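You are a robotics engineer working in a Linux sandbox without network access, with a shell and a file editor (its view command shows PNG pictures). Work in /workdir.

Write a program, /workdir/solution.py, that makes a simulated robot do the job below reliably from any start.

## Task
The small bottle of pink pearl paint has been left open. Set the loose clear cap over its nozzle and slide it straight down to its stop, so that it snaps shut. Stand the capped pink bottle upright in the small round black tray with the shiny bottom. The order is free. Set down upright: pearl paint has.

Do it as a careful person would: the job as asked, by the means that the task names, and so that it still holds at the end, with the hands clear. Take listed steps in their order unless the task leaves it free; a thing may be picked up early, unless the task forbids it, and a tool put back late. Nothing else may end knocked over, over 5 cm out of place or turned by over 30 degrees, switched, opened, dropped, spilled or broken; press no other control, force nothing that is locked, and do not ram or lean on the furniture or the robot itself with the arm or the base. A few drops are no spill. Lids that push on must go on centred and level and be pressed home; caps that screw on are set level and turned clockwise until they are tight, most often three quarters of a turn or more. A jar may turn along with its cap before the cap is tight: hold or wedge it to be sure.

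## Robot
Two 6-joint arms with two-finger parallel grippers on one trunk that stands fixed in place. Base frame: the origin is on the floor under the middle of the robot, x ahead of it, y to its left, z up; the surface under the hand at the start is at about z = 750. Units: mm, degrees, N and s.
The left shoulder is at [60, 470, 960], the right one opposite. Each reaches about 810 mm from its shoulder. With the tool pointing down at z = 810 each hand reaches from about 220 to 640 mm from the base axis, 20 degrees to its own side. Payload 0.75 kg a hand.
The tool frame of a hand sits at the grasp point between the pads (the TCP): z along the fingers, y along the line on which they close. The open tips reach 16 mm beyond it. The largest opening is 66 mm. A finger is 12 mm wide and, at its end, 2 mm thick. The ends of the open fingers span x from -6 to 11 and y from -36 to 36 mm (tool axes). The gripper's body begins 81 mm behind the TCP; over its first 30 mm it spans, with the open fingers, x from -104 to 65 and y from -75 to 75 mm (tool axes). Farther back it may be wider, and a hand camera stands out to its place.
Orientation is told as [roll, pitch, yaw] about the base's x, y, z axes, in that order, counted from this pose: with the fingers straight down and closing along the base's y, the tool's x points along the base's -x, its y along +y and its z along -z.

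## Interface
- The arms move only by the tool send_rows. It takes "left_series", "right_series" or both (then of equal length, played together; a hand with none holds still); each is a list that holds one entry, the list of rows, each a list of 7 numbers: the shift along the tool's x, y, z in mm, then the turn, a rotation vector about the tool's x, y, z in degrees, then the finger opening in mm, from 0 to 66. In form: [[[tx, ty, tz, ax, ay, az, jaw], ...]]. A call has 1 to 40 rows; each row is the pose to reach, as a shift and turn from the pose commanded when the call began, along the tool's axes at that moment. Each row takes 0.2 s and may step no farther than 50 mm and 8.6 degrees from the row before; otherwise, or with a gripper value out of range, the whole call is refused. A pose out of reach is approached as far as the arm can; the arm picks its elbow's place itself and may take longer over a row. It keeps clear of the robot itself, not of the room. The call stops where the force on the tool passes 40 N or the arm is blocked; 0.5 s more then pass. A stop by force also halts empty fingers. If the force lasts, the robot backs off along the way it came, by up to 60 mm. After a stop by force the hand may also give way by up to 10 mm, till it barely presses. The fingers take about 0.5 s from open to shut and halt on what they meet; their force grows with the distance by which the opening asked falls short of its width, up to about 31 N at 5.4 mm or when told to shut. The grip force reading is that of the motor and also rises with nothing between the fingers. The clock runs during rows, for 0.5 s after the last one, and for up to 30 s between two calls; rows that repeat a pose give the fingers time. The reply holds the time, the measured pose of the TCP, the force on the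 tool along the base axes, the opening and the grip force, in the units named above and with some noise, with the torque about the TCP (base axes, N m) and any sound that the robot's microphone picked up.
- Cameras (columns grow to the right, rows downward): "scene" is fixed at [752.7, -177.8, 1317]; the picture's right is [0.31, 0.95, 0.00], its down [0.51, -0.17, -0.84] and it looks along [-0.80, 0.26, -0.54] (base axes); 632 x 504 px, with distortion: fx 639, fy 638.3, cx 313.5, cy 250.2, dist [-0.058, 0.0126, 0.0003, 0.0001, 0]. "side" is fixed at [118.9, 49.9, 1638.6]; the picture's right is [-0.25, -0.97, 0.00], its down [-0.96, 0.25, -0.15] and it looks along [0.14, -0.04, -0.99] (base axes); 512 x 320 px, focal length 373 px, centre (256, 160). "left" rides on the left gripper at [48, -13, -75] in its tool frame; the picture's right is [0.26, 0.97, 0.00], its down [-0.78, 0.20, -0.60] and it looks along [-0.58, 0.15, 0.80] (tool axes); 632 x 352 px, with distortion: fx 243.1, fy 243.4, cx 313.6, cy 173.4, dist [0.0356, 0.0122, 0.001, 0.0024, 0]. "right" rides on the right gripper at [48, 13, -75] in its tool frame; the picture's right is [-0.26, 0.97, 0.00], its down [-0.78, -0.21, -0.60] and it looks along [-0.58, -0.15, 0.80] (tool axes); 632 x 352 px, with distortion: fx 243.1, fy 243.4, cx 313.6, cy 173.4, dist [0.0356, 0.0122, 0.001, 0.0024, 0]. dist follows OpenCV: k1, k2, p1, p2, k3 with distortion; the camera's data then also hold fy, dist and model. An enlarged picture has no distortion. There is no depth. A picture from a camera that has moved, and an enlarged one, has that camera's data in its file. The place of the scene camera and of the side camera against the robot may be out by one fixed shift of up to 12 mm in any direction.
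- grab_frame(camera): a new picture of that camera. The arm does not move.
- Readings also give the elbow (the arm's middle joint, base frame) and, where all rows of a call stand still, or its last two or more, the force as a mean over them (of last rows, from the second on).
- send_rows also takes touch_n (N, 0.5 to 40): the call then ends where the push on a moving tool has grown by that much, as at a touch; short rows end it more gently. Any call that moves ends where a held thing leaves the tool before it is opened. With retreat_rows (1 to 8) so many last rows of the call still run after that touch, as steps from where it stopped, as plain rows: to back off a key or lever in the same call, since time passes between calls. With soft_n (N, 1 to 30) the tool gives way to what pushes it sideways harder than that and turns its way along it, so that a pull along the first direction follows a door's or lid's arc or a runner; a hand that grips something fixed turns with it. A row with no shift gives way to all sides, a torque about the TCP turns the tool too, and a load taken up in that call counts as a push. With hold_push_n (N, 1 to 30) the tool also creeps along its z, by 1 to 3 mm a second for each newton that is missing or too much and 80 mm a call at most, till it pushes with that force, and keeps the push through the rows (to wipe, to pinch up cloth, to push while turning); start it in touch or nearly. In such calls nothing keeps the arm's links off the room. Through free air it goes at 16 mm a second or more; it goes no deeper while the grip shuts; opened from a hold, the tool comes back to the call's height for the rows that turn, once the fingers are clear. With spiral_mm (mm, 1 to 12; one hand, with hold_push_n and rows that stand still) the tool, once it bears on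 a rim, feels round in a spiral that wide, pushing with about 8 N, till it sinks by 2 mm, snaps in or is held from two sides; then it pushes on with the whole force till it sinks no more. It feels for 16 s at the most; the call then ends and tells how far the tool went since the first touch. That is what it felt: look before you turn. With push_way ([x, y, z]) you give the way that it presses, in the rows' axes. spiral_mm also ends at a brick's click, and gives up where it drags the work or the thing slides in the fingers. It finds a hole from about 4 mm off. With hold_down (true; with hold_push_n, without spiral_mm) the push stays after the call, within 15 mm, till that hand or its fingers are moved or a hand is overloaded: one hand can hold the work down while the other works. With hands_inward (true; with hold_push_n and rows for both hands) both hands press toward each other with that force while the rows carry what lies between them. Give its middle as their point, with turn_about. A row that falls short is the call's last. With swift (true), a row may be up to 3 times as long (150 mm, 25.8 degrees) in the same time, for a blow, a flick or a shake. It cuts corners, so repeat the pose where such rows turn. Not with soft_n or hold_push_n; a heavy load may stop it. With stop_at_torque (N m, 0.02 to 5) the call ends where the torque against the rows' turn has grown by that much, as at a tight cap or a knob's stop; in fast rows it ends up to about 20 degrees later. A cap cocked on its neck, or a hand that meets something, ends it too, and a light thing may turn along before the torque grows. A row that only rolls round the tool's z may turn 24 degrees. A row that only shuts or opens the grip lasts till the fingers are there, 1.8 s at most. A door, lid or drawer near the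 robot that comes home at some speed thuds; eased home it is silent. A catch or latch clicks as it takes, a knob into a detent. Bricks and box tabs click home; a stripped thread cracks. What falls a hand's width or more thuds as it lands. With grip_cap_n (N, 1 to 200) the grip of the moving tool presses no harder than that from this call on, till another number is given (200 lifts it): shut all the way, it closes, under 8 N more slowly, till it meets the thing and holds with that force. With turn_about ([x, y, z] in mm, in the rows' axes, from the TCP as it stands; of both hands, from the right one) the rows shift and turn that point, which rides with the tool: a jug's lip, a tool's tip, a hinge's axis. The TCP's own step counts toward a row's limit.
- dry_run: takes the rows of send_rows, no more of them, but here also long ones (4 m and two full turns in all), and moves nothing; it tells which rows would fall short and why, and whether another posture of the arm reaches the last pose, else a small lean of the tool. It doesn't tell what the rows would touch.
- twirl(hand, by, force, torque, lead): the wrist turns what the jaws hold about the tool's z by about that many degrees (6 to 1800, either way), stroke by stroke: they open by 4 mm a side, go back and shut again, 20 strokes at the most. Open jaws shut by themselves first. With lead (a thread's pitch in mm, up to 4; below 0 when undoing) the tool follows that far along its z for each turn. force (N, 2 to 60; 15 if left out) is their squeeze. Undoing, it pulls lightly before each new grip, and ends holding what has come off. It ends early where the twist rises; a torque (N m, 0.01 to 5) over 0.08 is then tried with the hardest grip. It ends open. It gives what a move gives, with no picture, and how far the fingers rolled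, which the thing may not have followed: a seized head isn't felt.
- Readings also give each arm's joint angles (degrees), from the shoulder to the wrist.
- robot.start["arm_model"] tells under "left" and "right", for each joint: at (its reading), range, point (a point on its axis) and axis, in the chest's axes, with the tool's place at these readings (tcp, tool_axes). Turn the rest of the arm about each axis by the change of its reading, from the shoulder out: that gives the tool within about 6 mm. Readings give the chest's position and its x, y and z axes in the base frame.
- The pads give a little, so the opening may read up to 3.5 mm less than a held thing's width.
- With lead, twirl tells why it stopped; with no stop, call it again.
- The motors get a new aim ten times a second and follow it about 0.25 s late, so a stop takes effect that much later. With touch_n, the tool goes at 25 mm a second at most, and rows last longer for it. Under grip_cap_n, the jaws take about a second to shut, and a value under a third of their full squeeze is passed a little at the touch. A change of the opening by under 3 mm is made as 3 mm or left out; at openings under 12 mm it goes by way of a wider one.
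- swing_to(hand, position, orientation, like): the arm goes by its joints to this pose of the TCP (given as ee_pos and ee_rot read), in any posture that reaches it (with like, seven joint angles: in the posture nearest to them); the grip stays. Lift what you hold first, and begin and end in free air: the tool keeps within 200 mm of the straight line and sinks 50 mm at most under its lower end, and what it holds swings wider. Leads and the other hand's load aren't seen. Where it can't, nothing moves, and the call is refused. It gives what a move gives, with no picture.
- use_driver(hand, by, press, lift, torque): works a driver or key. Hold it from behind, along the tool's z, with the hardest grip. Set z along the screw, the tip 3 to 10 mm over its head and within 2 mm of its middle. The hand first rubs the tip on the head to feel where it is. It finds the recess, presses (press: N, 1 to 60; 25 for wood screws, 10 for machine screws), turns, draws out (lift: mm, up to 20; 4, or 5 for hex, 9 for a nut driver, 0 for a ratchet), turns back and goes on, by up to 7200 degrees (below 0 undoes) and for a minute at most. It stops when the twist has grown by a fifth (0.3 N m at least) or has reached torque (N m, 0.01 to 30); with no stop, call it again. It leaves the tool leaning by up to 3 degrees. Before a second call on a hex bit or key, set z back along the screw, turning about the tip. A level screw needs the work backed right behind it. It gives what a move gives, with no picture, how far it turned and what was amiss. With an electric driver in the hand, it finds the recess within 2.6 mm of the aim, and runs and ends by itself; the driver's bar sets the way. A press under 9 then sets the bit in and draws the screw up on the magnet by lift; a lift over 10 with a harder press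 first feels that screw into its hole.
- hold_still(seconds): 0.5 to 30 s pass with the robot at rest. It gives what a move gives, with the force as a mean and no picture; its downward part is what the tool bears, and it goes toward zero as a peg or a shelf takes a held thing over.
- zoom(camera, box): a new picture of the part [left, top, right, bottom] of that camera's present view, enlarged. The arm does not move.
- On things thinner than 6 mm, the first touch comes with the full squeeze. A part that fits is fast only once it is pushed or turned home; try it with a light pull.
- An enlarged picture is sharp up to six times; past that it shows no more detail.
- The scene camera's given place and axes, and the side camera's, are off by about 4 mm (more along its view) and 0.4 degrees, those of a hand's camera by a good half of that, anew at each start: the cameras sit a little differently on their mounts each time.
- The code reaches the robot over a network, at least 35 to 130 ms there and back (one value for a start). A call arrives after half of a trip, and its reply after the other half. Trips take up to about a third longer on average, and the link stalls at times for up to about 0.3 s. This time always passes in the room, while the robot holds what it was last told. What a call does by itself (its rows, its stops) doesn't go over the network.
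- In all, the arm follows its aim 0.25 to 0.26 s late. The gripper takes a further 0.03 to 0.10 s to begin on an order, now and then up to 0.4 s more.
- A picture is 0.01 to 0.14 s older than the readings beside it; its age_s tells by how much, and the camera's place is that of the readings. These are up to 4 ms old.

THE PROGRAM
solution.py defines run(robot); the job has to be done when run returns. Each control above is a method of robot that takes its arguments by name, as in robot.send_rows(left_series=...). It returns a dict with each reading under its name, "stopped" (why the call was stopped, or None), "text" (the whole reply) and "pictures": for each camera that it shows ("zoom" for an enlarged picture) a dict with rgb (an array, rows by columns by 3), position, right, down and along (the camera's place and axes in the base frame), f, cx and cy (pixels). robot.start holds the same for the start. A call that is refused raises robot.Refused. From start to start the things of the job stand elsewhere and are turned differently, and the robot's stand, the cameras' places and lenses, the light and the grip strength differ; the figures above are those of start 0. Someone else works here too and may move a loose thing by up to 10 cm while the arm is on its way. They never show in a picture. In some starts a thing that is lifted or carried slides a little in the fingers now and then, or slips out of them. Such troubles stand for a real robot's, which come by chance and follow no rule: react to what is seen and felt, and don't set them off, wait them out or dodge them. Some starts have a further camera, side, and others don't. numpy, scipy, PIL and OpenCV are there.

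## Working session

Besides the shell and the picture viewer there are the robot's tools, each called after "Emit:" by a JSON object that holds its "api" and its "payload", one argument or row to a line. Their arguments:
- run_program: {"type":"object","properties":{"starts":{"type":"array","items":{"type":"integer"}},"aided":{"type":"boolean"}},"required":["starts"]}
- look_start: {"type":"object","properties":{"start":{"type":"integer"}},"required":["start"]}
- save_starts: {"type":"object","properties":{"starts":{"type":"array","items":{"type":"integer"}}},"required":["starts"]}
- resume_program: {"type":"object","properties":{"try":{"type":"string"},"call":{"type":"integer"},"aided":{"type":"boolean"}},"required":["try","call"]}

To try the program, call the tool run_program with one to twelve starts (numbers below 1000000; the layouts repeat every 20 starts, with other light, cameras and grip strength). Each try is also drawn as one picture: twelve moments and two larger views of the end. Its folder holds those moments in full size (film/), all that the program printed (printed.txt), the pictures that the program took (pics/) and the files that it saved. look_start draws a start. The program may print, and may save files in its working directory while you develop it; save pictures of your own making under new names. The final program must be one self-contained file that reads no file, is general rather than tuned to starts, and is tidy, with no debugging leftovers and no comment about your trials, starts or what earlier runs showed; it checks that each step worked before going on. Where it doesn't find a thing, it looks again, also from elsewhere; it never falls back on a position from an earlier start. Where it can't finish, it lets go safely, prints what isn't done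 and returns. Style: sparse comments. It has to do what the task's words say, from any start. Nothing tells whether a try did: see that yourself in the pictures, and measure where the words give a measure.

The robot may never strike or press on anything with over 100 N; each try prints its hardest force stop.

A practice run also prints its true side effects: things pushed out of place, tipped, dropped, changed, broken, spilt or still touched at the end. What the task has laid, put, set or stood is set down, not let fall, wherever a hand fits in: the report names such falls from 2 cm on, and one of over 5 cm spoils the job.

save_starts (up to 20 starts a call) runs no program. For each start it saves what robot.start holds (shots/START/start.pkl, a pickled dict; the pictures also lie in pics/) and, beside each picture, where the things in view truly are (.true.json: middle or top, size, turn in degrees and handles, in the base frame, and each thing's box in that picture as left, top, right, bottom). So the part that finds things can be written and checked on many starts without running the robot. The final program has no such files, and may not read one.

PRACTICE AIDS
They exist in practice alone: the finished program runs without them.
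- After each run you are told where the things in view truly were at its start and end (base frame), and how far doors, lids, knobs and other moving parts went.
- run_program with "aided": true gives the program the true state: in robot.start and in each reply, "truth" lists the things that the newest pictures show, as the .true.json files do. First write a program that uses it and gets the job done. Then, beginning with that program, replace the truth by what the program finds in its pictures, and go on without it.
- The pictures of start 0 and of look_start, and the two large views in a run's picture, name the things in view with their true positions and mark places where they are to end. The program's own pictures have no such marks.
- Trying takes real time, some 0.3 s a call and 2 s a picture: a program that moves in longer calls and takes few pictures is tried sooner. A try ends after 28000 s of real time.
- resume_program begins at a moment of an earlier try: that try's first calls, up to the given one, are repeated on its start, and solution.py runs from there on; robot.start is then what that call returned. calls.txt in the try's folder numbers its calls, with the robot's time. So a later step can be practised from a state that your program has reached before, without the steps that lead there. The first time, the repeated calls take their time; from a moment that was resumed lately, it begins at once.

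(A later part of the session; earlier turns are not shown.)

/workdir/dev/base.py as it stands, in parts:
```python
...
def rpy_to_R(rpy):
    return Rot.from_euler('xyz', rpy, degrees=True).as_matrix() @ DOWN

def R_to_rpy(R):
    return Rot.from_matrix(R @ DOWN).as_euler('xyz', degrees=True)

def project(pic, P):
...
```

Emit:
{"api": "run_program", "payload": {
  "starts": [1],
  "aided": true
}}

```text
start 1: the program ran to its end; ended at 179 s after 173 calls; force stops 0; side effects: none; picture: runs/004_start1/film.png
truly, at the start (base frame, mm): pearl paint bottle middle [315.0, 58.0, 791.0], turned -3.0 degrees; paint tray top [411.0, 186.0, 752.0], turned -91.0 degrees; pearl paint cap middle [460.0, 300.0, 826.0], turned -90.0 degrees; pearl paint bottle middle [460.0, 300.0, 791.0], turned -90.0 degrees; paint tray middle [411.0, 186.0, 756.0], turned -91.0 degrees; pearl paint cap middle [420.0, -70.0, 760.0], turned -90.0 degrees; paper pad middle [564.0, 346.0, 752.0], turned -110.0 degrees; chiffon rosette middle [516.0, -170.0, 755.0]; card kit pack middle [612.0, 371.0, 756.0], turned -110.0 degrees; chiffon rosette middle [508.0, -231.0, 755.0]; left trim rosette middle [661.0, 149.0, 760.0]; middle trim rosette middle [671.0, 113.0, 761.0]; cream rosette middle [686.0, 373.0, 767.0]; chipboard tag middle [710.0, 276.0, 756.0], turned -90.0 degrees; blush rosette middle [722.0, 340.0, 786.0]; right trim rosette middle [683.0, 75.0, 762.0]
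truly, at the end (base frame, mm): pearl paint bottle middle [315.0, 58.0, 791.0], turned -3.0 degrees; paint tray top [411.0, 186.0, 752.0], turned -91.0 degrees; pearl paint cap middle [420.0, -70.0, 760.0], turned -90.0 degrees; pearl paint cap middle [460.0, 300.0, 826.0], turned -90.0 degrees; chiffon rosette middle [516.0, -170.0, 755.0]; pearl paint bottle middle [460.0, 300.0, 791.0], turned -90.0 degrees; paint tray middle [411.0, 186.0, 756.0], turned -91.0 degrees; chiffon rosette middle [508.0, -231.0, 755.0]; paper pad middle [564.0, 346.0, 752.0], turned -110.0 degrees; sunflower card middle [658.0, 1.0, 751.0], turned -92.0 degrees; sealed kraft envelope middle [659.0, -11.0, 750.0], turned -92.0 degrees; card kit pack middle [612.0, 371.0, 756.0], turned -110.0 degrees; right trim rosette middle [683.0, 75.0, 762.0]; middle trim rosette middle [671.0, 113.0, 761.0]; left trim rosette middle [661.0, 149.0, 760.0]; old card front middle [605.0, -315.0, 750.0], turned -94.0 degrees
truly, parts that move: punch lever turns from 0 (shut) to 20 (open) degrees: -0 at the start, -0 to -0 on the way, -0 at the end
.1 0.0 None []
right cmd [400. -50. 900.] [0. 0. 0.] got [398.0, -49.8, 902.6] [0.2, -0.3, -0.1] F [-16.2, -20.5, -3.6] jaw 66.1 0.2 None []
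right cmd [400. -50. 900.] [0. 0. 0.] got [398.3, -49.6, 902.6] [0.3, -0.3, -0.1] F [-15.9, -17.2, -3.1] jaw 66.1 0.1 None []
right cmd [350. -50. 900.] [0. 0. 0.] got [350.8, -50.7, 885.8] [-1.2, 0.7, -0.1] F [15.3, 20.2, 0.1] jaw 66.1 0.1 None []
right cmd [350. -50. 900.] [0. 0. 0.] got [350.5, -51.0, 885.8] [-1.2, 0.7, -0.1] F [14.0, 19.8, -1.3] jaw 66.1 0.0 None []
right cmd [350.   0. 900.] [0. 0. 0.] got [350.1, -1.2, 903.6] [0.2, -0.3, -0.1] F [-16.1, -25.5, -3.2] jaw 66.1 0.0 None []
right cmd [350.   0. 900.] [0. 0. 0.] got [350.4, -0.5, 903.2] [0.2, -0.3, -0.1] F [-14.5, -24.8, -3.5] jaw 66.1 0.0 None []
right cmd [350. -50. 900.] [0. 0. 0.] got [348.7, -49.3, 886.8] [-1.2, 0.7, -0.2] F [13.7, 21.0, 0.1] jaw 66.1 0.1 None []
right cmd [350. -50. 900.] [0. 0. 0.] got [348.6, -49.8, 886.8] [-1.2, 0.7, -0.2] F [12.8, 19.6, -2.0] jaw 66.1 0.1 None []
right cmd [350. -50. 950.] [0. 0. 0.] got [347.8, -51.9, 932.0] [-1.6, 1.0, -0.2] F [-1.5, -2.9, -8.1] jaw 66.1 0.0 None []
right cmd [350. -50. 950.] [0. 0. 0.] got [348.2, -51.4, 933.3] [-1.5, 0.9, -0.2] F [-1.6, -1.6, -8.7] jaw 66.1 0.0 None []
right cmd [350. -50. 900.] [0. 0. 0.] got [350.5, -47.9, 908.8] [0.6, -0.5, -0.1] F [2.4, 4.7, 5.6] jaw 66.1 0.1 None []
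right cmd [350. -50. 900.] [0. 0. 0.] got [350.8, -47.7, 907.8] [0.6, -0.6, -0.2] F [-0.4, 0.9, 5.7] jaw 66.1 0.1 None []
right cmd [400. -50. 900.] [0. 0. 0.] got [397.3, -50.9, 902.1] [0.2, -0.3, -0.1] F [-17.0, -19.7, -3.3] jaw 66.1 0.1 None []
right cmd [400. -50. 900.] [0. 0. 0.] got [398.3, -50.1, 902.2] [0.3, -0.3, -0.1] F [-15.5, -18.3, -2.9] jaw 66.1 0.0 None []
right cmd [350. -50. 900.] [0. 0. 0.] got [350.7, -51.7, 886.4] [-1.2, 0.7, -0.1] F [14.3, 19.8, -0.9] jaw 66.1 0.1 None []
right cmd [350. -50. 900.] [0. 0. 0.] got [349.7, -52.5, 886.1] [-1.2, 0.7, -0.1] F [14.3, 19.6, -0.9] jaw 66.1 0.2 None []
right cmd [350.   0. 900.] [0. 0. 0.] got [349.9, -2.7, 902.6] [0.2, -0.3, -0.1] F [-14.3, -23.3, -4.2] jaw 66.1 0.1 None []
right cmd [350.   0. 900.] [0. 0. 0.] got [349.6, -1.4, 902.8] [0.2, -0.3, -0.1] F [-14.7, -23.3, -4.1] jaw 66.1 0.0 None []
right cmd [350. -50. 900.] [0. 0. 0.] got [347.9, -48.3, 886.5] [-1.2, 0.7, -0.2] F [13.7, 20.2, -0.5] jaw 66.1 0.0 None []
right cmd [350. -50. 900.] [0. 0. 0.] got [347.8, -49.6, 886.2] [-1.2, 0.7, -0.2] F [12.8, 20.5, -0.9] jaw 66.1 0.2 None []
```

```bash
cd /workdir && cat >> dev/base.py <<'E'

class Arm:
    J = [0, 1, 3, 4, 5, 6]
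    def __init__(self, start, h):
        m = start['arm_model'][h]
        C = np.array(start['chest axes']).T
        o = np.array(start['chest position'])
        self.q0 = np.array(m['at'])[self.J]
        self.pts = np.array(m['point'])[self.J] @ C.T + o
        ax = np.array(m['axis'])[self.J] @ C.T
        self.ax = ax / np.linalg.norm(ax, axis=1)[:, None]
        self.tcp = C @ m['tcp'] + o
        self.R0 = Rot.from_matrix(C @ np.array(m['tool_axes']).T).as_matrix()
    def fk(self, q, jac=False):
        R, t = np.eye(3), np.zeros(3)
        A, Pn = [], []
        for a, p, d in zip(self.ax, self.pts, np.radians(np.asarray(q) - self.q0)):
            A.append(R @ a); Pn.append(R @ p + t)
            Ri = Rot.from_rotvec(a * d).as_matrix()
            t = t + R @ (p - Ri @ p)
            R = R @ Ri
        p = R @ self.tcp + t
        if jac:
            A = np.array(A)
            return p, R @ self.R0, np.vstack([np.radians(np.cross(A, p - np.array(Pn))).T, A.T])
        return p, R @ self.R0
    def ik(self, p, R, q):
        q = np.array(q, float)
        for _ in range(40):
            p1, R1, J = self.fk(q, True)
            e = np.r_[p - p1, Rot.from_matrix(R @ R1.T).as_rotvec(degrees=True)]
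            if np.abs(e).max() < 1e-4:
                break
            dq = np.linalg.solve(J.T @ J + 1e-6 * np.eye(6), J.T @ e)
            q += dq / max(1, np.abs(dq).max() / 15)
        return q
E
cat > dev/an2.py <<'E'
import sys; sys.path.insert(0,'dev')
from base import *
np.set_printoptions(precision=2,suppress=True,linewidth=200)
start,log=pickle.load(open(sys.argv[1],'rb'))
A=Arm(start,'right')
for i,(name,tag,kw,r,cmd) in enumerate(log):
    if name!='send_rows' or 'right_series' not in kw: continue
    q=np.array(r['right_joint angles'])[A.J]
    p=np.array(r['right_ee_pos']); R=rpy_to_R(r['right_ee_rot'])
    qm=A.ik(p,R,q); qc=A.ik(*cmd['right'],q)
    if i<int(sys.argv[2]) or i>int(sys.argv[3]): continue
    print(i,cmd['right'][0],R_to_rpy(cmd['right'][1]).round(0),'err',p-cmd['right'][0],'qc',qc,'q-qc',q-qc,'F',r['right_wrist_force'])
E
python3 dev/an2.py runs/004_start1/log.pkl 0 140 | cut -c1-220
```

```text
1 [350. -50. 900.] [0. 0. 0.] err [-0.1 -3.4  4.9] qc [55.36 34.67 69.46  0.04 75.9  55.29] q-qc [-0.16 -0.57  0.14 -0.04  0.9  -0.09] F [-11.9, -17.5, -1.3]
2 [350. -50. 900.] [0. 0. 0.] err [ 0.1 -2.6  4.7] qc [55.36 34.67 69.46  0.04 75.9  55.29] q-qc [-0.16 -0.57 -0.06 -0.04  0.8  -0.09] F [-8.7, -14.4, 0.7]
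3 [350. -50. 900.] [0. 0. 0.] err [ 0.2 -2.2  4.8] qc [55.36 34.67 69.46  0.04 75.9  55.29] q-qc [-0.16 -0.47 -0.06 -0.04  0.8  -0.09] F [-8.3, -12.5, -0.6]
4 [350. -50. 900.] [0. 0. 0.] err [ 0.3 -2.   4.9] qc [55.36 34.67 69.46  0.04 75.9  55.29] q-qc [-0.16 -0.47 -0.16 -0.04  0.8  -0.09] F [-7.1, -11.0, 0.6]
5 [352. -50. 900.] [0. 0. 0.] err [-1.3 -1.7  3.7] qc [55.18 34.92 69.03  0.04 76.08 55.11] q-qc [ 0.02 -0.52  0.17 -0.04  0.62  0.09] F [-12.6, -18.2, -0.9]
6 [354. -50. 900.] [0. 0. 0.] err [-2.4 -0.2  3.6] qc [54.99 35.17 68.6   0.04 76.27 54.92] q-qc [ 0.21 -0.57  0.2  -0.04  0.43  0.28] F [-14.3, -18.5, -2.4]
7 [356. -50. 900.] [0. 0. 0.] err [-2.1 -0.1  3.8] qc [54.81 35.42 68.16  0.04 76.46 54.74] q-qc [ 0.19 -0.62  0.34 -0.04  0.24  0.26] F [-11.2, -15.3, -2.0]
8 [358. -50. 900.] [0. 0. 0.] err [-2.6  0.2  3.6] qc [54.63 35.67 67.71  0.04 76.65 54.56] q-qc [ 0.27 -0.67  0.49 -0.04  0.05  0.24] F [-14.0, -19.0, -3.3]
9 [360. -50. 900.] [0. 0. 0.] err [-2.1 -0.3  3. ] qc [54.45 35.92 67.26  0.04 76.85 54.38] q-qc [ 0.25 -0.62  0.54 -0.04 -0.05  0.22] F [-13.9, -18.1, -3.5]
10 [362. -50. 900.] [0. 0. 0.] err [-1.7  0.   3.3] qc [54.27 36.18 66.81  0.04 77.04 54.2 ] q-qc [ 0.13 -0.58  0.29 -0.04  0.06  0.2 ] F [-15.3, -18.5, -3.3]
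11 [364. -50. 900.] [0. 0. 0.] err [-1.   0.6  3.9] qc [54.09 36.44 66.35  0.04 77.24 54.02] q-qc [ 0.21 -0.44 -0.05 -0.04  0.26  0.28] F [-14.8, -17.9, -3.2]
12 [366. -50. 900.] [0. 0. 0.] err [-1.5 -0.3  3.2] qc [53.91 36.7  65.88  0.04 77.45 53.84] q-qc [ 0.09 -0.6   0.42 -0.04  0.05  0.26] F [-14.1, -18.0, -2.3]
13 [364. -50. 900.] [0. 0. 0.] err [ 0.7 -0.2  3.4] qc [54.09 36.44 66.35  0.04 77.24 54.02] q-qc [-0.09 -0.34 -0.15 -0.04  0.26 -0.02] F [-10.8, -15.6, -2.3]
14 [362. -50. 900.] [0. 0. 0.] err [ 2.7 -0.2  3.4] qc [54.27 36.18 66.81  0.04 77.04 54.2 ] q-qc [-0.27 -0.08 -0.61 -0.04  0.46 -0.2 ] F [4.1, 4.5, 5.0]
15 [360. -50. 900.] [0. 0. 0.] err [ 2.6 -0.1  1.5] qc [54.45 35.92 67.26  0.04 76.85 54.38] q-qc [-0.25  0.18 -0.66 -0.04  0.45 -0.08] F [8.1, 9.6, 3.7]
16 [358. -50. 900.] [0. 0. 0.] err [ 2.6  0.2 -0.2] qc [54.63 35.67 67.71  0.04 76.65 54.56] q-qc [-0.23  0.43 -0.81 -0.04  0.45 -0.16] F [9.2, 10.6, 3.6]
17 [356. -50. 900.] [0. 0. 0.] err [ 2.4 -0.2 -2.7] qc [54.81 35.42 68.16  0.04 76.46 54.74] q-qc [-0.21  0.68 -0.76 -0.04  0.54 -0.14] F [10.5, 13.1, 3.6]
18 [354. -50. 900.] [0. 0. 0.] err [ 1.2  0.1 -4.7] qc [54.99 35.17 68.6   0.04 76.27 54.92] q-qc [-0.09  0.93 -0.8  -0.04  0.53 -0.02] F [11.7, 14.8, 2.8]
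19 [352. -50. 900.] [0. 0. 0.] err [ 1.3 -0.5 -7.5] qc [55.18 34.92 69.03  0.04 76.08 55.11] q-qc [-0.18  1.18 -0.63 -0.04  0.42 -0.11] F [11.9, 16.9, 1.6]
20 [350. -50. 900.] [0. 0. 0.] err [ 1.7  0.4 -7.6] qc [55.36 34.67 69.46  0.04 75.9  55.29] q-qc [-0.06  1.43 -0.96 -0.04  0.6  -0.09] F [11.5, 15.6, 2.1]
21 [348. -50. 900.] [0. 0. 0.] err [  1.4  -0.4 -10.2] qc [55.55 34.43 69.88  0.04 75.71 55.48] q-qc [-0.15  1.67 -0.88 -0.04  0.49 -0.08] F [14.5, 18.7, 0.6]
22 [346. -50. 900.] [0. 0. 0.] err [  1.   -0.4 -12.1] qc [55.73 34.19 70.3   0.04 75.53 55.66] q-qc [-0.13  1.81 -0.9  -0.04  0.57 -0.06] F [15.4, 20.1, 0.1]
23 [344. -50. 900.] [0. 0. 0.] err [  1.3  -0.7 -13. ] qc [55.92 33.96 70.72  0.04 75.36 55.85] q-qc [-0.12  1.94 -0.82 -0.04  0.54 -0.05] F [15.6, 22.1, -0.8]
24 [342. -50. 900.] [0. 0. 0.] err [  1.8  -1.4 -13.5] qc [56.11 33.72 71.13  0.04 75.18 56.04] q-qc [-0.21  1.88 -0.73 -0.04  0.42 -0.14] F [14.5, 19.5, -1.2]
25 [340. -50. 900.] [0. 0. 0.] err [  1.9  -1.6 -12.6] qc [56.3  33.49 71.53  0.04 75.01 56.22] q-qc [-0.3   1.81 -0.63 -0.04  0.49 -0.12] F [14.8, 20.3, -0.3]
26 [338. -50. 900.] [0. 0. 0.] err [  2.1  -2.1 -12.6] qc [56.48 33.26 71.93  0.04 74.84 56.41] q-qc [-0.28  1.74 -0.53 -0.04  0.46 -0.21] F [14.9, 20.8, -0.6]
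27 [336. -50. 900.] [0. 0. 0.] err [  1.7  -1.3 -11.8] qc [56.67 33.03 72.33  0.04 74.67 56.6 ] q-qc [-0.17  1.77 -0.73 -0.04  0.53 -0.2 ] F [14.1, 20.5, -0.2]
28 [334. -50. 900.] [0. 0. 0.] err [  1.4  -1.4 -12.1] qc [56.87 32.81 72.72  0.04 74.5  56.79] q-qc [-0.17  1.69 -0.72 -0.04  0.5  -0.19] F [14.5, 21.7, -0.4]
29 [336. -50. 900.] [0. 0. 0.] err [ -0.7  -1.5 -12. ] qc [56.67 33.03 72.33  0.04 74.67 56.6 ] q-qc [ 0.03  1.47 -0.23 -0.04  0.33 -0.  ] F [7.2, 9.2, -4.7]
30 [338. -50. 900.] [0. 0. 0.] err [ -2.7  -1.4 -11.8] qc [56.48 33.26 71.93  0.04 74.84 56.41] q-qc [ 0.22  1.24  0.07 -0.04  0.16  0.19] F [-1.7, -2.5, -6.2]
31 [340. -50. 900.] [0. 0. 0.] err [ -3.7  -1.7 -11.2] qc [56.3  33.49 71.53  0.04 75.01 56.22] q-qc [ 0.3   1.01  0.47 -0.04 -0.01  0.28] F [-4.7, -6.6, -6.7]
32 [342. -50. 900.] [0. 0. 0.] err [-3.1 -0.8 -8.2] qc [56.11 33.72 71.13  0.04 75.18 56.04] q-qc [ 0.29  0.78  0.27 -0.04  0.12  0.26] F [-6.3, -9.4, -5.8]
33 [344. -50. 900.] [0. 0. 0.] err [-3.  -1.8 -7.4] qc [55.92 33.96 70.72  0.04 75.36 55.85] q-qc [ 0.18  0.54  0.58 -0.04 -0.06  0.25] F [-7.2, -9.9, -5.8]
34 [346. -50. 900.] [0. 0. 0.] err [-2.9 -1.7 -5.8] qc [55.73 34.19 70.3   0.04 75.53 55.66] q-qc [ 0.17  0.31  0.6  -0.04 -0.03  0.24] F [-8.8, -10.5, -4.9]
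35 [348. -50. 900.] [0. 0. 0.] err [-2.8 -0.8 -3.2] qc [55.55 34.43 69.88  0.04 75.71 55.48] q-qc [ 0.25  0.07  0.62 -0.04 -0.11  0.32] F [-10.3, -13.7, -4.7]
36 [350. -50. 900.] [0. 0. 0.] err [-2.5 -0.6 -1.1] qc [55.36 34.67 69.46  0.04 75.9  55.29] q-qc [ 0.24 -0.17  0.54 -0.04  0.    0.21] F [-11.3, -11.9, -3.4]
37 [350. -48. 900.] [0. 0. 0.] err [-1.1 -1.   2.2] qc [55.49 35.03 68.84  0.04 76.16 55.42] q-qc [ 0.11 -0.53  0.56 -0.04 -0.16  0.08] F [-14.2, -17.8, -2.7]
38 [350. -46. 900.] [0. 0. 0.] err [ 0.1 -1.2  4. ] qc [55.62 35.38 68.21  0.04 76.43 55.55] q-qc [-0.02 -0.68  0.29 -0.04  0.07 -0.05] F [-14.1, -18.6, -3.5]
39 [350. -44. 900.] [0. 0. 0.] err [ 0.9 -2.2  3.7] qc [55.74 35.74 67.58  0.04 76.71 55.67] q-qc [-0.14 -0.64  0.32 -0.04  0.09 -0.07] F [-11.4, -20.3, -3.3]
40 [350. -42. 900.] [0. 0. 0.] err [ 1.5 -1.8  3.1] qc [55.87 36.11 66.93  0.04 76.99 55.8 ] q-qc [-0.17 -0.51  0.27 -0.04  0.11 -0.1 ] F [-12.1, -19.4, -3.3]
41 [350. -40. 900.] [0. 0. 0.] err [ 1.  -2.2  2.6] qc [55.99 36.48 66.28  0.04 77.27 55.92] q-qc [-0.19 -0.58  0.42 -0.04 -0.07 -0.12] F [-13.5, -20.9, -3.1]
42 [350. -38. 900.] [0. 0. 0.] err [ 0.9 -2.2  3.6] qc [56.11 36.85 65.62  0.04 77.56 56.04] q-qc [-0.21 -0.75  0.58 -0.04 -0.06 -0.04] F [-12.5, -19.8, -3.1]
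43 [350. -36. 900.] [0. 0. 0.] err [ 1.4 -2.   3.7] qc [56.24 37.22 64.95  0.04 77.85 56.17] q-qc [-0.24 -0.52  0.25 -0.04  0.05 -0.17] F [-13.0, -20.5, -2.9]
44 [350. -34. 900.] [0. 0. 0.] err [ 1.3 -2.1  3.2] qc [56.36 37.6  64.28  0.04 78.15 56.29] q-qc [-0.16 -0.6   0.32 -0.04  0.05 -0.09] F [-14.1, -20.2, -3.3]
45 [350. -36. 900.] [0. 0. 0.] err [1.4 0.  3.3] qc [56.24 37.22 64.95  0.04 77.85 56.17] q-qc [-0.04 -0.22 -0.35 -0.04  0.35  0.03] F [-5.3, -8.0, 0.2]
46 [350. -38. 900.] [0. 0. 0.] err [1.3 2.  3.1] qc [56.11 36.85 65.62  0.04 77.56 56.04] q-qc [ 0.09  0.25 -1.02 -0.04  0.64  0.16] F [5.5, 7.3, 4.4]
47 [350. -40. 900.] [0. 0. 0.] err [-0.2  2.2 -0.6] qc [55.99 36.48 66.28  0.04 77.27 55.92] q-qc [ 0.21  0.62 -0.98 -0.04  0.63  0.28] F [8.4, 13.1, 3.5]
48 [350. -42. 900.] [0. 0. 0.] err [-1.1  1.9 -4.3] qc [55.87 36.11 66.93  0.04 76.99 55.8 ] q-qc [ 0.23  0.99 -0.83 -0.04  0.61  0.3 ] F [9.7, 16.3, 2.6]
49 [350. -44. 900.] [0. 0. 0.] err [-1.2  1.5 -7.4] qc [55.74 35.74 67.58  0.04 76.71 55.67] q-qc [ 0.26  1.26 -0.88 -0.04  0.59  0.33] F [11.5, 18.8, 1.2]
50 [350. -46. 900.] [0. 0. 0.] err [ -2.1   1.7 -11. ] qc [55.62 35.38 68.21  0.04 76.43 55.55] q-qc [ 0.28  1.62 -0.81 -0.04  0.47  0.35] F [13.3, 20.2, 0.4]
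51 [350. -48. 900.] [0. 0. 0.] err [ -1.8   0.5 -13.1] qc [55.49 35.03 68.84  0.04 76.16 55.42] q-qc [ 0.21  1.87 -0.74 -0.04  0.54  0.28] F [14.3, 22.3, 0.4]
52 [350. -50. 900.] [0. 0. 0.] err [ -1.2   1.2 -12.6] qc [55.36 34.67 69.46  0.04 75.9  55.29] q-qc [ 0.24  1.93 -0.96 -0.04  0.7   0.31] F [14.7, 22.5, -0.6]
53 [350. -52. 900.] [0. 0. 0.] err [ -1.3   1.1 -12.2] qc [55.23 34.32 70.07  0.04 75.63 55.16] q-qc [ 0.27  1.88 -0.97 -0.04  0.67  0.24] F [13.2, 22.0, -1.3]
54 [350. -54. 900.] [0. 0. 0.] err [ -1.7   1.2 -12.4] qc [55.11 33.98 70.68  0.04 75.37 55.03] q-qc [ 0.19  1.92 -0.88 -0.04  0.63  0.27] F [14.3, 21.4, -1.2]
55 [350. -56. 900.] [0. 0. 0.] err [ -2.    1.5 -12.7] qc [54.98 33.63 71.28  0.04 75.12 54.9 ] q-qc [ 0.32  1.87 -0.88 -0.04  0.48  0.3 ] F [14.7, 21.3, -1.3]
56 [350. -58. 900.] [0. 0. 0.] err [ -1.7   0.9 -11.9] qc [54.84 33.29 71.87  0.04 74.86 54.77] q-qc [ 0.26  1.71 -0.77 -0.04  0.54  0.23] F [14.1, 19.9, -0.3]
57 [350. -60. 900.] [0. 0. 0.] err [ -1.5   1.6 -12.3] qc [54.71 32.96 72.46  0.04 74.61 54.64] q-qc [ 0.29  1.94 -0.96 -0.04  0.69  0.26] F [12.6, 21.0, -1.2]
58 [350. -62. 900.] [0. 0. 0.] err [ -1.8   0.8 -12.2] qc [54.58 32.62 73.04  0.04 74.37 54.51] q-qc [ 0.22  1.78 -0.74 -0.04  0.53  0.29] F [14.2, 19.9, -0.8]
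59 [350. -64. 900.] [0. 0. 0.] err [ -1.9   1.1 -11.8] qc [54.45 32.29 73.62  0.04 74.12 54.38] q-qc [ 0.25  1.81 -0.72 -0.04  0.58  0.32] F [13.4, 20.2, -1.4]
60 [350. -66. 900.] [0. 0. 0.] err [ -1.8   0.7 -12.5] qc [54.31 31.96 74.19  0.04 73.88 54.24] q-qc [ 0.29  1.84 -0.69 -0.04  0.42  0.26] F [14.4, 20.7, -1.1]
61 [350. -64. 900.] [0. 0. 0.] err [ -1.6  -1.4 -12.3] qc [54.45 32.29 73.62  0.04 74.12 54.38] q-qc [ 0.05  1.41 -0.02 -0.04  0.18  0.12] F [3.2, 4.7, -4.8]
62 [350. -62. 900.] [0. 0. 0.] err [ -1.   -2.4 -10.7] qc [54.58 32.62 73.04  0.04 74.37 54.51] q-qc [-0.08  1.08  0.26 -0.04  0.13 -0.01] F [-3.6, -7.4, -7.5]
63 [350. -60. 900.] [0. 0. 0.] err [ 0.2 -3.1 -7.6] qc [54.71 32.96 72.46  0.04 74.61 54.64] q-qc [-0.21  0.74  0.24 -0.04  0.09 -0.14] F [-5.7, -8.9, -6.5]
64 [350. -58. 900.] [0. 0. 0.] err [ 0.5 -3.  -5. ] qc [54.84 33.29 71.87  0.04 74.86 54.77] q-qc [-0.24  0.41  0.33 -0.04  0.14 -0.17] F [-6.8, -12.6, -5.6]
65 [350. -56. 900.] [0. 0. 0.] err [-0.3 -2.4 -2.5] qc [54.98 33.63 71.28  0.04 75.12 54.9 ] q-qc [-0.08  0.07  0.42 -0.04  0.08 -0.1 ] F [-8.6, -13.2, -5.1]
66 [350. -54. 900.] [0. 0. 0.] err [ 0.6 -2.2  1. ] qc [55.11 33.98 70.68  0.04 75.37 55.03] q-qc [-0.21 -0.28  0.32 -0.04  0.13 -0.13] F [-10.8, -17.2, -4.1]
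67 [350. -52. 900.] [0. 0. 0.] err [ 1.3 -1.5  3.9] qc [55.23 34.32 70.07  0.04 75.63 55.16] q-qc [-0.13 -0.62  0.23 -0.04  0.17 -0.16] F [-12.3, -18.4, -2.7]
68 [350. -50. 900.] [0. 0. 0.] err [ 0.4 -1.9  3.6] qc [55.36 34.67 69.46  0.04 75.9  55.29] q-qc [-0.16 -0.67  0.34 -0.04  0.   -0.09] F [-13.6, -19.5, -3.7]
69 [350. -50. 902.] [0. 0. 0.] err [ 0.5 -1.5  2.8] qc [55.36 34.57 69.25  0.04 76.21 55.29] q-qc [-0.06 -0.47  0.25 -0.04  0.09 -0.09] F [-12.8, -18.9, -3.3]
70 [350. -50. 904.] [0. 0. 0.] err [ 0.6 -1.3  1.8] qc [55.36 34.46 69.04  0.04 76.52 55.29] q-qc [-0.06 -0.36  0.26 -0.04 -0.02 -0.09] F [-11.7, -18.2, -3.1]
71 [350. -50. 906.] [0. 0. 0.] err [ 0.4 -1.2  1.1] qc [55.36 34.36 68.83  0.04 76.84 55.29] q-qc [-0.06 -0.26  0.27 -0.04 -0.04 -0.09] F [-11.4, -18.3, -4.3]
72 [350. -50. 908.] [0. 0. 0.] err [ 0.3 -1.6 -0.3] qc [55.36 34.26 68.61  0.04 77.16 55.29] q-qc [-0.06 -0.16  0.29 -0.04 -0.06 -0.09] F [-11.0, -16.7, -4.1]
73 [350. -50. 910.] [0. 0. 0.] err [ 0.1 -1.4 -1.4] qc [55.36 34.16 68.39  0.04 77.48 55.29] q-qc [-0.06 -0.06  0.41 -0.04 -0.08 -0.09] F [-10.1, -16.2, -4.3]
74 [350. -50. 912.] [0. 0. 0.] err [ 0.  -1.7 -2.6] qc [55.36 34.07 68.17  0.04 77.8  55.29] q-qc [-0.06  0.03  0.43 -0.04 -0.1  -0.09] F [-9.9, -14.7, -5.3]
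75 [350. -50. 914.] [0. 0. 0.] err [-0.1 -1.9 -3.2] qc [55.36 33.97 67.94  0.04 78.12 55.29] q-qc [-0.06  0.13  0.36 -0.04 -0.02 -0.09] F [-8.8, -14.7, -5.1]
76 [350. -50. 916.] [0. 0. 0.] err [-0.3 -2.2 -5. ] qc [55.36 33.88 67.71  0.04 78.44 55.29] q-qc [-0.06  0.22  0.59 -0.04 -0.24 -0.09] F [-6.7, -8.9, -5.2]
77 [350. -50. 914.] [0. 0. 0.] err [-0.3 -2.1 -2.9] qc [55.36 33.97 67.94  0.04 78.12 55.29] q-qc [-0.06  0.13  0.36 -0.04  0.08 -0.09] F [-3.2, -5.4, -0.6]
78 [350. -50. 912.] [0. 0. 0.] err [-0.1 -1.6 -0.8] qc [55.36 34.07 68.17  0.04 77.8  55.29] q-qc [-0.06  0.03  0.03 -0.04  0.3  -0.09] F [0.4, -1.4, -0.1]
79 [350. -50. 910.] [0. 0. 0.] err [ 0.5 -0.6  1. ] qc [55.36 34.16 68.39  0.04 77.48 55.29] q-qc [-0.06 -0.06 -0.19 -0.04  0.22 -0.09] F [3.0, 3.4, 2.7]
80 [350. -50. 908.] [0. 0. 0.] err [1.1 0.4 2.8] qc [55.36 34.26 68.61  0.04 77.16 55.29] q-qc [-0.06 -0.16 -0.31 -0.04  0.34 -0.09] F [3.4, 4.2, 4.1]
81 [350. -50. 906.] [0. 0. 0.] err [1.1 0.5 4.6] qc [55.36 34.36 68.83  0.04 76.84 55.29] q-qc [-0.06 -0.26 -0.53 -0.04  0.56 -0.09] F [-2.1, -3.5, 1.9]
82 [350. -50. 904.] [0. 0. 0.] err [1.4 1.2 6.5] qc [55.36 34.46 69.04  0.04 76.52 55.29] q-qc [-0.06 -0.36 -0.74 -0.04  0.58 -0.09] F [0.5, -0.3, 4.4]
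83 [350. -50. 902.] [0. 0. 0.] err [1.3 1.1 6.7] qc [55.36 34.57 69.25  0.04 76.21 55.29] q-qc [-0.06 -0.37 -0.65 -0.04  0.49 -0.09] F [5.0, 5.7, 5.5]
84 [350. -50. 900.] [0. 0. 0.] err [1.4 1.4 7.7] qc [55.36 34.67 69.46  0.04 75.9  55.29] q-qc [-0.06 -0.47 -0.66 -0.04  0.5  -0.09] F [3.4, 5.1, 5.8]
85 [350. -50. 898.] [0. 0. 0.] err [1.6 1.6 8.1] qc [55.36 34.78 69.66  0.04 75.58 55.29] q-qc [-0.06 -0.58 -0.56 -0.04  0.42 -0.09] F [3.3, 3.9, 6.0]
86 [350. -50. 896.] [0. 0. 0.] err [1.3 0.9 7.5] qc [55.36 34.89 69.86  0.04 75.27 55.29] q-qc [ 0.04 -0.69 -0.36 -0.04  0.23 -0.09] F [2.1, 4.4, 6.2]
87 [350. -50. 894.] [0. 0. 0.] err [0.8 0.7 8.2] qc [55.36 35.01 70.06  0.04 74.96 55.29] q-qc [ 0.04 -0.81 -0.26 -0.04  0.34 -0.09] F [3.2, 3.9, 6.6]
88 [350. -50. 892.] [0. 0. 0.] err [1.1 1.1 8.2] qc [55.36 35.12 70.25  0.04 74.65 55.29] q-qc [ 0.04 -0.72 -0.45 -0.04  0.35 -0.09] F [3.4, 4.6, 6.3]
89 [350. -50. 890.] [0. 0. 0.] err [1.4 1.4 8.4] qc [55.36 35.24 70.44  0.04 74.35 55.29] q-qc [ 0.04 -0.64 -0.54 -0.04  0.45 -0.09] F [3.1, 3.6, 6.5]
90 [350. -50. 888.] [0. 0. 0.] err [1.3 1.7 8.6] qc [55.36 35.36 70.63  0.04 74.04 55.29] q-qc [ 0.04 -0.56 -0.73 -0.04  0.56 -0.09] F [1.8, 2.2, 4.7]
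91 [350. -50. 886.] [0. 0. 0.] err [1.5 1.7 8.3] qc [55.36 35.48 70.81  0.04 73.74 55.29] q-qc [ 0.04 -0.58 -0.71 -0.04  0.56 -0.09] F [3.2, 4.6, 5.0]
92 [350. -50. 884.] [0. 0. 0.] err [1.5 1.9 8.8] qc [55.36 35.6  70.99  0.04 73.43 55.29] q-qc [ 0.04 -0.6  -0.69 -0.04  0.67 -0.09] F [1.9, 1.9, 5.8]
93 [350. -50. 886.] [0. 0. 0.] err [1.4 1.9 6. ] qc [55.36 35.48 70.81  0.04 73.74 55.29] q-qc [ 0.04 -0.48 -0.41 -0.04  0.16  0.01] F [3.1, 2.1, 5.5]
94 [350. -50. 888.] [0. 0. 0.] err [1.1 1.5 3.8] qc [55.36 35.36 70.63  0.04 74.04 55.29] q-qc [ 0.04 -0.36 -0.23 -0.04 -0.04  0.01] F [-5.5, -8.3, 0.1]
95 [350. -50. 890.] [0. 0. 0.] err [0.4 0.4 2. ] qc [55.36 35.24 70.44  0.04 74.35 55.29] q-qc [ 0.04 -0.24 -0.04 -0.04  0.05  0.01] F [-7.6, -11.3, 0.4]
96 [350. -50. 892.] [0. 0. 0.] err [ 0.1 -0.1  0. ] qc [55.36 35.12 70.25  0.04 74.65 55.29] q-qc [ 0.04 -0.12  0.15 -0.04 -0.05  0.01] F [-4.4, -6.4, -1.1]
97 [350. -50. 894.] [0. 0. 0.] err [-1.  -1.6 -1.7] qc [55.36 35.01 70.06  0.04 74.96 55.29] q-qc [ 0.04 -0.01  0.24 -0.04  0.14  0.01] F [-9.3, -14.1, -4.5]
98 [350. -50. 896.] [0. 0. 0.] err [-1.1 -1.9 -3.4] qc [55.36 34.89 69.86  0.04 75.27 55.29] q-qc [ 0.04  0.11  0.44 -0.04 -0.07  0.01] F [-8.8, -12.8, -4.6]
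99 [350. -50. 898.] [0. 0. 0.] err [-1.3 -2.1 -5. ] qc [55.36 34.78 69.66  0.04 75.58 55.29] q-qc [ 0.04  0.22  0.54 -0.04 -0.08  0.01] F [-8.8, -11.8, -4.8]
100 [350. -50. 900.] [0. 0. 0.] err [-1.2 -2.  -5.7] qc [55.36 34.67 69.46  0.04 75.9  55.29] q-qc [ 0.04  0.33  0.44 -0.04  0.    0.01] F [-8.5, -10.5, -5.5]
101 [350. -50. 900.] [2. 0. 0.] err [ -1.5   0.9 -10.7] qc [54.91 33.48 71.58  1.24 73.34 54.51] q-qc [ 0.29  1.52 -0.68 -0.24  0.56  0.29] F [12.8, 19.5, 0.3]
102 [350. -50. 900.] [4. 0. 0.] err [ -1.3  -0.3 -12.8] qc [54.45 32.33 73.65  2.5  70.82 53.63] q-qc [ 0.25  1.77 -0.65 -0.3   0.68  0.17] F [13.1, 20.5, -1.5]
103 [350. -50. 900.] [6. 0. 0.] err [ -1.2   0.6 -13.2] qc [53.98 31.23 75.66  3.83 68.33 52.65] q-qc [ 0.32  1.87 -0.66 -0.43  0.47  0.25] F [13.5, 20.5, -1.1]
104 [350. -50. 900.] [4. 0. 0.] err [-0.7 -2.1 -8.9] qc [54.45 32.33 73.65  2.5  70.82 53.63] q-qc [-0.15  0.67  0.45  0.3  -0.22 -0.53] F [-5.8, -8.9, -6.7]
105 [350. -50. 900.] [2. 0. 0.] err [ 0.3 -1.3  2.6] qc [54.91 33.48 71.58  1.24 73.34 54.51] q-qc [-0.11 -0.48  0.22  0.06  0.06 -0.11] F [-11.7, -18.0, -3.4]
106 [350. -50. 900.] [0. 0. 0.] err [ 0.9 -1.4  3.6] qc [55.36 34.67 69.46  0.04 75.9  55.29] q-qc [-0.16 -0.57  0.34  0.06  0.   -0.19] F [-12.5, -18.5, -1.9]
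107 [350. -50. 900.] [-2.  0.  0.] err [ 0.4 -1.4  3.6] qc [55.8  35.93 67.28 -1.11 78.48 55.98] q-qc [-0.1  -0.63  0.42  0.01 -0.08 -0.08] F [-12.0, -18.7, -4.1]
108 [350. -50. 900.] [-4.  0.  0.] err [ 0.8 -1.7  3.2] qc [56.23 37.23 65.03 -2.21 81.1  56.58] q-qc [-0.23 -0.83  0.77  0.11 -0.5   0.02] F [-13.5, -20.2, -3.1]
109 [350. -50. 900.] [-6.  0.  0.] err [ 1.1 -1.4  2.8] qc [56.65 38.6  62.71 -3.28 83.75 57.09] q-qc [-0.15 -0.7   0.49 -0.02 -0.25  0.01] F [-13.4, -22.1, -2.8]
110 [350. -50. 900.] [-4.  0.  0.] err [ 0.4  1.4 -2.6] qc [56.23 37.23 65.03 -2.21 81.1  56.58] q-qc [ 0.17  0.77 -0.83 -0.19  0.6   0.32] F [8.3, 15.1, 3.2]
111 [350. -50. 900.] [-2.  0.  0.] err [ -0.6   0.5 -13.5] qc [55.8  35.93 67.28 -1.11 78.48 55.98] q-qc [ 0.2   1.97 -0.78 -0.39  0.52  0.42] F [14.2, 22.0, -0.9]
112 [350. -50. 900.] [0. 0. 0.] err [ -0.2   0.8 -13.2] qc [55.36 34.67 69.46  0.04 75.9  55.29] q-qc [ 0.24  1.93 -0.86 -0.34  0.4   0.31] F [15.1, 21.9, -0.4]
113 [350. -50. 900.] [0. 2. 0.] err [ -1.9  -0.7 -10.2] qc [54.72 35.54 67.96  1.71 77.69 54.28] q-qc [ 0.28  0.96  0.24 -0.31 -0.19  0.12] F [-5.6, -6.2, -5.0]
114 [350. -50. 900.] [0. 4. 0.] err [-1.1 -0.9 -3.7] qc [54.1  36.45 66.42  3.33 79.53 53.36] q-qc [ 0.2   0.15  0.48 -0.43 -0.33  0.14] F [-10.5, -12.6, -5.2]
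115 [350. -50. 900.] [0. 6. 0.] err [-0.5  0.1  3.2] qc [53.48 37.41 64.84  4.91 81.39 52.53] q-qc [ 0.22 -0.51  0.16 -0.41  0.11  0.07] F [-15.1, -18.6, -4.1]
116 [350. -50. 900.] [0. 4. 0.] err [ 2.7  0.4 -1. ] qc [54.1  36.45 66.42  3.33 79.53 53.36] q-qc [-0.3   0.65 -0.92  0.27  0.57 -0.56] F [8.6, 10.8, 4.0]
117 [350. -50. 900.] [0. 2. 0.] err [ 2.2 -0.5 -8.9] qc [54.72 35.54 67.96  1.71 77.69 54.28] q-qc [-0.22  1.46 -0.96  0.09  0.61 -0.38] F [12.9, 18.1, 0.8]
118 [350. -50. 900.] [0. 0. 0.] err [  1.4  -1.2 -12.7] qc [55.36 34.67 69.46  0.04 75.9  55.29] q-qc [-0.16  1.73 -0.56 -0.04  0.3  -0.29] F [15.1, 20.8, -1.7]
119 [350. -50. 900.] [ 0. -2.  0.] err [  1.3  -1.1 -13. ] qc [56.01 33.85 70.93 -1.68 74.14 56.39] q-qc [-0.21  1.85 -0.63  0.08  0.36 -0.29] F [15.2, 21.2, -0.7]
120 [350. -50. 900.] [ 0. -4.  0.] err [  1.3  -1.1 -12.9] qc [56.67 33.07 72.36 -3.46 72.43 57.59] q-qc [-0.17  1.83 -0.66  0.06  0.47 -0.19] F [14.7, 19.9, -0.9]
121 [350. -50. 900.] [ 0. -6.  0.] err [  0.8  -0.7 -13. ] qc [57.33 32.33 73.77 -5.31 70.76 58.88] q-qc [-0.13  1.87 -0.87  0.11  0.64  0.02] F [14.5, 19.9, -1.0]
122 [350. -50. 900.] [ 0. -4.  0.] err [ -3.   -1.4 -13.3] qc [56.67 33.07 72.36 -3.46 72.43 57.59] q-qc [ 0.43  1.13  0.64 -0.44 -0.33  0.21] F [-4.5, -4.8, -7.5]
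123 [350. -50. 900.] [ 0. -2.  0.] err [-2.1 -1.  -5.9] qc [56.01 33.85 70.93 -1.68 74.14 56.39] q-qc [ 0.19  0.35  0.47 -0.12 -0.24 -0.09] F [-9.0, -12.2, -4.5]
124 [350. -50. 900.] [0. 0. 0.] err [-1.5  0.4  3.2] qc [55.36 34.67 69.46  0.04 75.9  55.29] q-qc [ 0.34 -0.47  0.14 -0.44  0.2   0.11] F [-13.3, -19.7, -3.2]
125 [350. -50. 900.] [0. 0. 2.] err [-0.9  0.5  3.3] qc [55.36 34.68 69.46  0.04 75.9  53.29] q-qc [ 0.24 -0.48  0.14 -0.24  0.1   0.41] F [-5.9, -7.5, 2.0]
126 [350. -50. 900.] [0. 0. 4.] err [-0.7  0.7  3.2] qc [55.36 34.68 69.46  0.04 75.9  51.29] q-qc [ 0.24 -0.38  0.04 -0.24  0.    0.41] F [0.6, 2.0, 3.4]
127 [350. -50. 900.] [0. 0. 6.] err [-0.6  0.7  3. ] qc [55.36 34.68 69.46  0.04 75.9  49.29] q-qc [ 0.24 -0.38  0.14 -0.24 -0.1   0.51] F [-1.9, -3.6, 2.7]
128 [350. -50. 900.] [0. 0. 4.] err [-0.8  0.1  3. ] qc [55.36 34.68 69.46  0.04 75.9  51.29] q-qc [ 0.14 -0.38  0.04 -0.14  0.1  -0.09] F [-5.0, -8.0, 1.8]
129 [350. -50. 900.] [0. 0. 2.] err [-0.7  0.2  3. ] qc [55.36 34.68 69.46  0.04 75.9  53.29] q-qc [ 0.14 -0.38  0.04 -0.14  0.1  -0.19] F [-10.3, -16.0, -0.8]
130 [350. -50. 900.] [0. 0. 0.] err [-0.6  0.3  3.1] qc [55.36 34.67 69.46  0.04 75.9  55.29] q-qc [ 0.14 -0.37  0.04 -0.14  0.1  -0.29] F [-10.6, -15.7, -1.6]
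131 [350. -50. 900.] [ 0.  0. -2.] err [-0.5  0.4  3.2] qc [55.36 34.67 69.46  0.04 75.89 57.29] q-qc [ 0.14 -0.37 -0.06 -0.14  0.11 -0.29] F [-11.2, -15.6, -2.3]
132 [350. -50. 900.] [ 0.  0. -4.] err [-0.4  0.5  3.3] qc [55.36 34.67 69.46  0.04 75.89 59.29] q-qc [ 0.14 -0.37 -0.06 -0.14  0.11 -0.29] F [-4.5, -6.7, 0.8]
133 [350. -50. 900.] [ 0.  0. -6.] err [-0.3  0.5  3.1] qc [55.36 34.67 69.46  0.04 75.89 61.29] q-qc [ 0.14 -0.37 -0.06 -0.14  0.11 -0.09] F [-4.7, -6.5, -0.1]
134 [350. -50. 900.] [ 0.  0. -4.] err [-0.3  0.5  3.1] qc [55.36 34.67 69.46  0.04 75.89 59.29] q-qc [ 0.14 -0.37 -0.06 -0.14  0.11  0.41] F [-4.8, -6.3, 0.0]
135 [350. -50. 900.] [ 0.  0. -2.] err [-0.2  0.6  3.1] qc [55.36 34.67 69.46  0.04 75.89 57.29] q-qc [ 0.14 -0.37 -0.06 -0.14  0.11  0.41] F [-4.3, -5.7, 0.5]
136 [350. -50. 900.] [0. 0. 0.] err [-0.2  0.6  3.1] qc [55.36 34.67 69.46  0.04 75.9  55.29] q-qc [ 0.14 -0.27 -0.06 -0.14  0.1   0.41] F [-5.3, -5.6, 0.2]
137 [350. -50. 950.] [0. 0. 0.] err [ -1.5  -1.6 -18.6] qc [55.36 32.69 63.19  0.04 84.15 55.3 ] q-qc [ 0.04  1.61  0.81 -0.14 -0.45  0.3 ] F [-0.6, -2.5, -8.9]
138 [350. -50. 950.] [0. 0. 0.] err [ -1.3  -1.6 -17.5] qc [55.36 32.69 63.19  0.04 84.15 55.3 ] q-qc [ 0.04  1.61  0.71 -0.14 -0.35  0.3 ] F [-1.0, 0.0, -8.4]
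139 [350. -50. 900.] [0. 0. 0.] err [1.1 2.  6.4] qc [55.36 34.67 69.46  0.04 75.9  55.29] q-qc [ 0.04 -0.47 -0.46 -0.14  0.2   0.31] F [3.0, 6.5, 6.8]
140 [350. -50. 900.] [0. 0. 0.] err [0.9 1.8 6. ] qc [55.36 34.67 69.46  0.04 75.9  55.29] q-qc [ 0.04 -0.47 -0.36 -0.14  0.2   0.31] F [3.5, 5.8, 5.2]
```

```bash
cd /workdir && cat > dev/an3.py <<'E'
import sys; sys.path.insert(0,'dev')
from base import *
import json, itertools
from scipy.optimize import least_squares
np.set_printoptions(precision=1,suppress=True,linewidth=200)
def corners(t):
    s=np.array(t['size'])/2
    C=np.array(list(itertools.product([-1,1],repeat=3)))*s
    return Rot.from_euler('z',t['yaw'],degrees=True).apply(C)+t['centre']
def moved(pic,x):
    R=Rot.from_rotvec(x[3:],degrees=True)
    q=dict(pic); q['position']=np.array(pic['position'])+x[:3]
    for k in ('right','down','along'): q[k]=R.apply(np.array(pic[k]))
    return q
def fit(pic,ts):
    H,W=pic['rgb'].shape[:2]
    ts=[t for t in ts if 'box' in t and 'size' in t and t.get('tilt',0)==0 and len(t['size'])==3 and t['box'][0]>0 and t['box'][1]>0 and t['box'][2]<W and t['box'][3]<H]
    if len(ts)<3: return None
    def res(x):
        q=moved(pic,x); out=[]
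        for t in ts:
            u=project(q,corners(t))
            out+=list(np.r_[u.min(0),u.max(0)]-t['box'])
        return np.r_[out,x[:3]/30]
    s=least_squares(res,np.zeros(6),loss='soft_l1')
    return s.x,np.median(np.abs(s.fun)),len(ts)
if __name__=='__main__':
  for i in range(20):
    s=pickle.load(open(f'shots/{i}/start.pkl','rb'))
    for c in ('left','right','scene'):
        ts=json.load(open(f'shots/{i}/pics/000_{c}.true.json'))['things']
        f=fit(s['pictures'][c],ts)
        if f and c!='scene':
            x=f[0]; tcp=np.array(s[c+'_ee_pos']); cp=s['pictures'][c]['position']
            e=cp+x[:3]+Rot.from_rotvec(x[3:],degrees=True).apply(tcp-cp)-tcp
            print(i,c,x,round(f[1],2),f[2],'tcp err',e)
        elif f: print(i,c,f[0],round(f[1],2),f[2])
E
python3 dev/an3.py
```

```text
0 left [  57.9 -209.4   93.9   12.5   -0.3   20.8] 1.93 3 tcp err [  47.6 -177.9  100.4]
0 right [14.8 10.9 11.6  0.7  3.5  0.9] 0.36 4 tcp err [10.3 12.6  8.6]
0 scene [12.3 91.3 63.7 -7.  -1.9  4.6] 3.04 5
1 left [ 16.5 -12.1  47.2   1.2   3.2   0. ] 1.31 5 tcp err [ 12.2 -10.5  45.1]
1 scene [-100.9 -103.9   76.2    6.2   -8.4   -3.3] 3.36 4
2 left [-13.6 -45.6  18.9   6.8  -0.9   1.7] 3.7 9 tcp err [-13.  -35.3  21.7]
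2 right [ 12.2 -14.2  40.7   2.4   5.5  -2.4] 1.36 6 tcp err [  4.2 -12.8  36. ]
2 scene [ -0.2 -18.   -7.6   0.7  -0.4   0. ] 2.3 8
3 left [ 4.8  5.  21.5  1.   1.4  0.1] 1.08 5 tcp err [ 3.   6.4 20.7]
3 right [21.4  6.5 14.1 -1.5  4.3 -1.4] 0.78 4 tcp err [15.3  3.5 11.2]
3 scene [-27.3 -58.2  25.6   1.9  -2.7  -4.8] 0.91 3
4 left [ 6.1 -8.3  0.9  2.7 -2.2  3.8] 1.87 7 tcp err [ 7.9 -1.6  3.5]
4 right [16.2 18.  15.4 -3.2  3.   0.9] 0.6 3 tcp err [12.5 14.6 13.8]
4 scene [21.2 31.4 35.6 -3.   0.4  2.2] 4.5 5
5 left [  -3.2 -230.1   46.8   22.9    1.2    2.7] 2.62 5 tcp err [  -6.  -198.9   57.2]
5 right [40.8 20.9 55.5 -4.6  7.3  3.5] 0.7 4 tcp err [31.8 17.3 51.1]
5 scene [24.1 54.7 88.9 -6.1 -2.   2.4] 3.94 5
6 left [ 32.9 -13.7  28.9   3.9   8.1   0.6] 3.97 6 tcp err [21.5 -7.9 24. ]
6 scene [-1.4 20.1 77.1  1.8  2.2 -0.2] 2.66 6
7 left [-4.1 14.6 53.8 -4.7  4.6  1.4] 1.08 5 tcp err [-10.6   9.2  49.5]
7 right [ 2.4 -4.8  6.3 -3.3 -1.8 10.6] 1.19 3 tcp err [6.8 0.2 8.6]
7 scene [-25.9 -22.6  18.6   1.3  -2.   -0.7] 3.32 5
8 left [-13.2 -13.   12.7   1.    0.9   0. ] 2.0 3 tcp err [-14.4 -11.6  12.3]
8 right [-29.9  -8.3  -9.7  -2.5  -5.8   3.5] 1.0 4 tcp err [-21.8  -8.5  -4. ]
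8 scene [  1.8 -17.8   9.3   1.4  -0.1  -0.8] 1.14 5
9 left [11.1 15.5 22.6  0.6  1.4 -0. ] 2.0 5 tcp err [ 9.3 16.3 21.6]
9 right [-4.5 -4.6  6.6  2.6  0.5  1.6] 0.93 5 tcp err [-4.8  0.2  5.7]
9 scene [-9.9  6.2 26.5  0.6  1.2  0.3] 1.34 8
10 left [ 57.6 -40.5  37.5   2.7   7.9   0.7] 1.92 5 tcp err [ 46.4 -36.3  32.3]
10 right [68.2 57.6 19.6 -7.6 13.4 -4. ] 0.93 3 tcp err [48.5 44.6 13.6]
10 scene [ 7.4 -5.  31.2 -0.2  1.9  0.7] 1.19 6
11 left [15.9 -4.5 16.5  1.1  3.1  1.1] 2.87 6 tcp err [11.4 -2.1 14.3]
11 right [ 65.4 -29.7  84.    3.2  12.2   0.8] 1.31 6 tcp err [ 48.6 -24.7  75.2]
11 scene [-18.5 -18.4  20.2   1.   -2.1  -1. ] 1.9 4
12 left [12.4  9.3 30.9 -2.1  5.9  0.9] 2.92 7 tcp err [ 4.   7.  26.1]
12 right [  52.5 -118.2   45.3   15.7    9.7    6.5] 5.76 5 tcp err [ 39.1 -91.7  38.1]
12 scene [17.6 88.5 68.4 -7.3 -0.4  2.8] 3.48 5
13 left [-1.1 -5.7  9.9  0.6 -1.2 -2.7] 2.8 5 tcp err [ 1.  -7.1 11. ]
13 right [ 4.9 -8.2 13.9 -0.5  1.3  0.6] 1.24 5 tcp err [ 3.3 -8.3 12.9]
13 scene [ -6.3 -23.   24.    0.8  -1.6  -0.4] 1.43 5
14 left [ 4.4  7.2 12.5 -2.8  4.  -0.1] 2.25 5 tcp err [-1.1  3.3  8.8]
14 right [ 17.1 -24.5  17.4   2.6   3.    2.4] 1.0 3 tcp err [ 13.5 -19.1  14.5]
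14 scene [ 5.6 14.4 50.   0.6  2.3 -0. ] 1.67 5
15 left [ 9.3  8.7 15.6 -1.   0.1  1. ] 2.8 7 tcp err [ 8.9  8.1 15.3]
15 right [ 20.3 -71.7  73.3   8.2   9.1   1.8] 2.44 6 tcp err [  7.9 -59.1  65.7]
15 scene [-36.9  69.6  74.3  -5.4  -4.1   1.1] 3.68 5
16 left [ 2.2 -2.7  7.5 -0.1  0.4 -1.1] 3.49 6 tcp err [ 1.9 -3.7  7.1]
16 right [52.3 25.3 67.1 -3.9  8.7  0.5] 1.74 5 tcp err [40.6 20.5 61.8]
16 scene [21.   4.9  8.1  0.9  1.1 -0.2] 1.21 7
17 left [  6.3 -30.9  27.8   6.4  -0.3  -0.4] 3.07 7 tcp err [  6.9 -22.7  30. ]
17 right [ 52.5 -14.2  57.1   0.3   9.9   3. ] 1.03 6 tcp err [ 39.5 -11.6  49.9]
17 scene [-5.  -9.4 14.1  0.1 -0.6 -0.5] 1.99 6
18 left [ 71.6 -70.3  43.9   8.   10.2   3.5] 1.69 5 tcp err [ 56.1 -56.8  39.8]
18 scene [ 50.4 -61.5 118.3   7.9  -1.1  -3.9] 1.68 4
19 left [-10.  -28.5  17.3   1.9   0.2   1.7] 3.08 7 tcp err [-10.8 -24.5  17.7]
19 right [ 52.3 -33.5  54.8   5.1   8.9  -0.1] 2.27 6 tcp err [ 40.  -26.6  47.5]
19 scene [-34.2 -32.3  27.5   2.   -2.6  -0.6] 1.2 4
```

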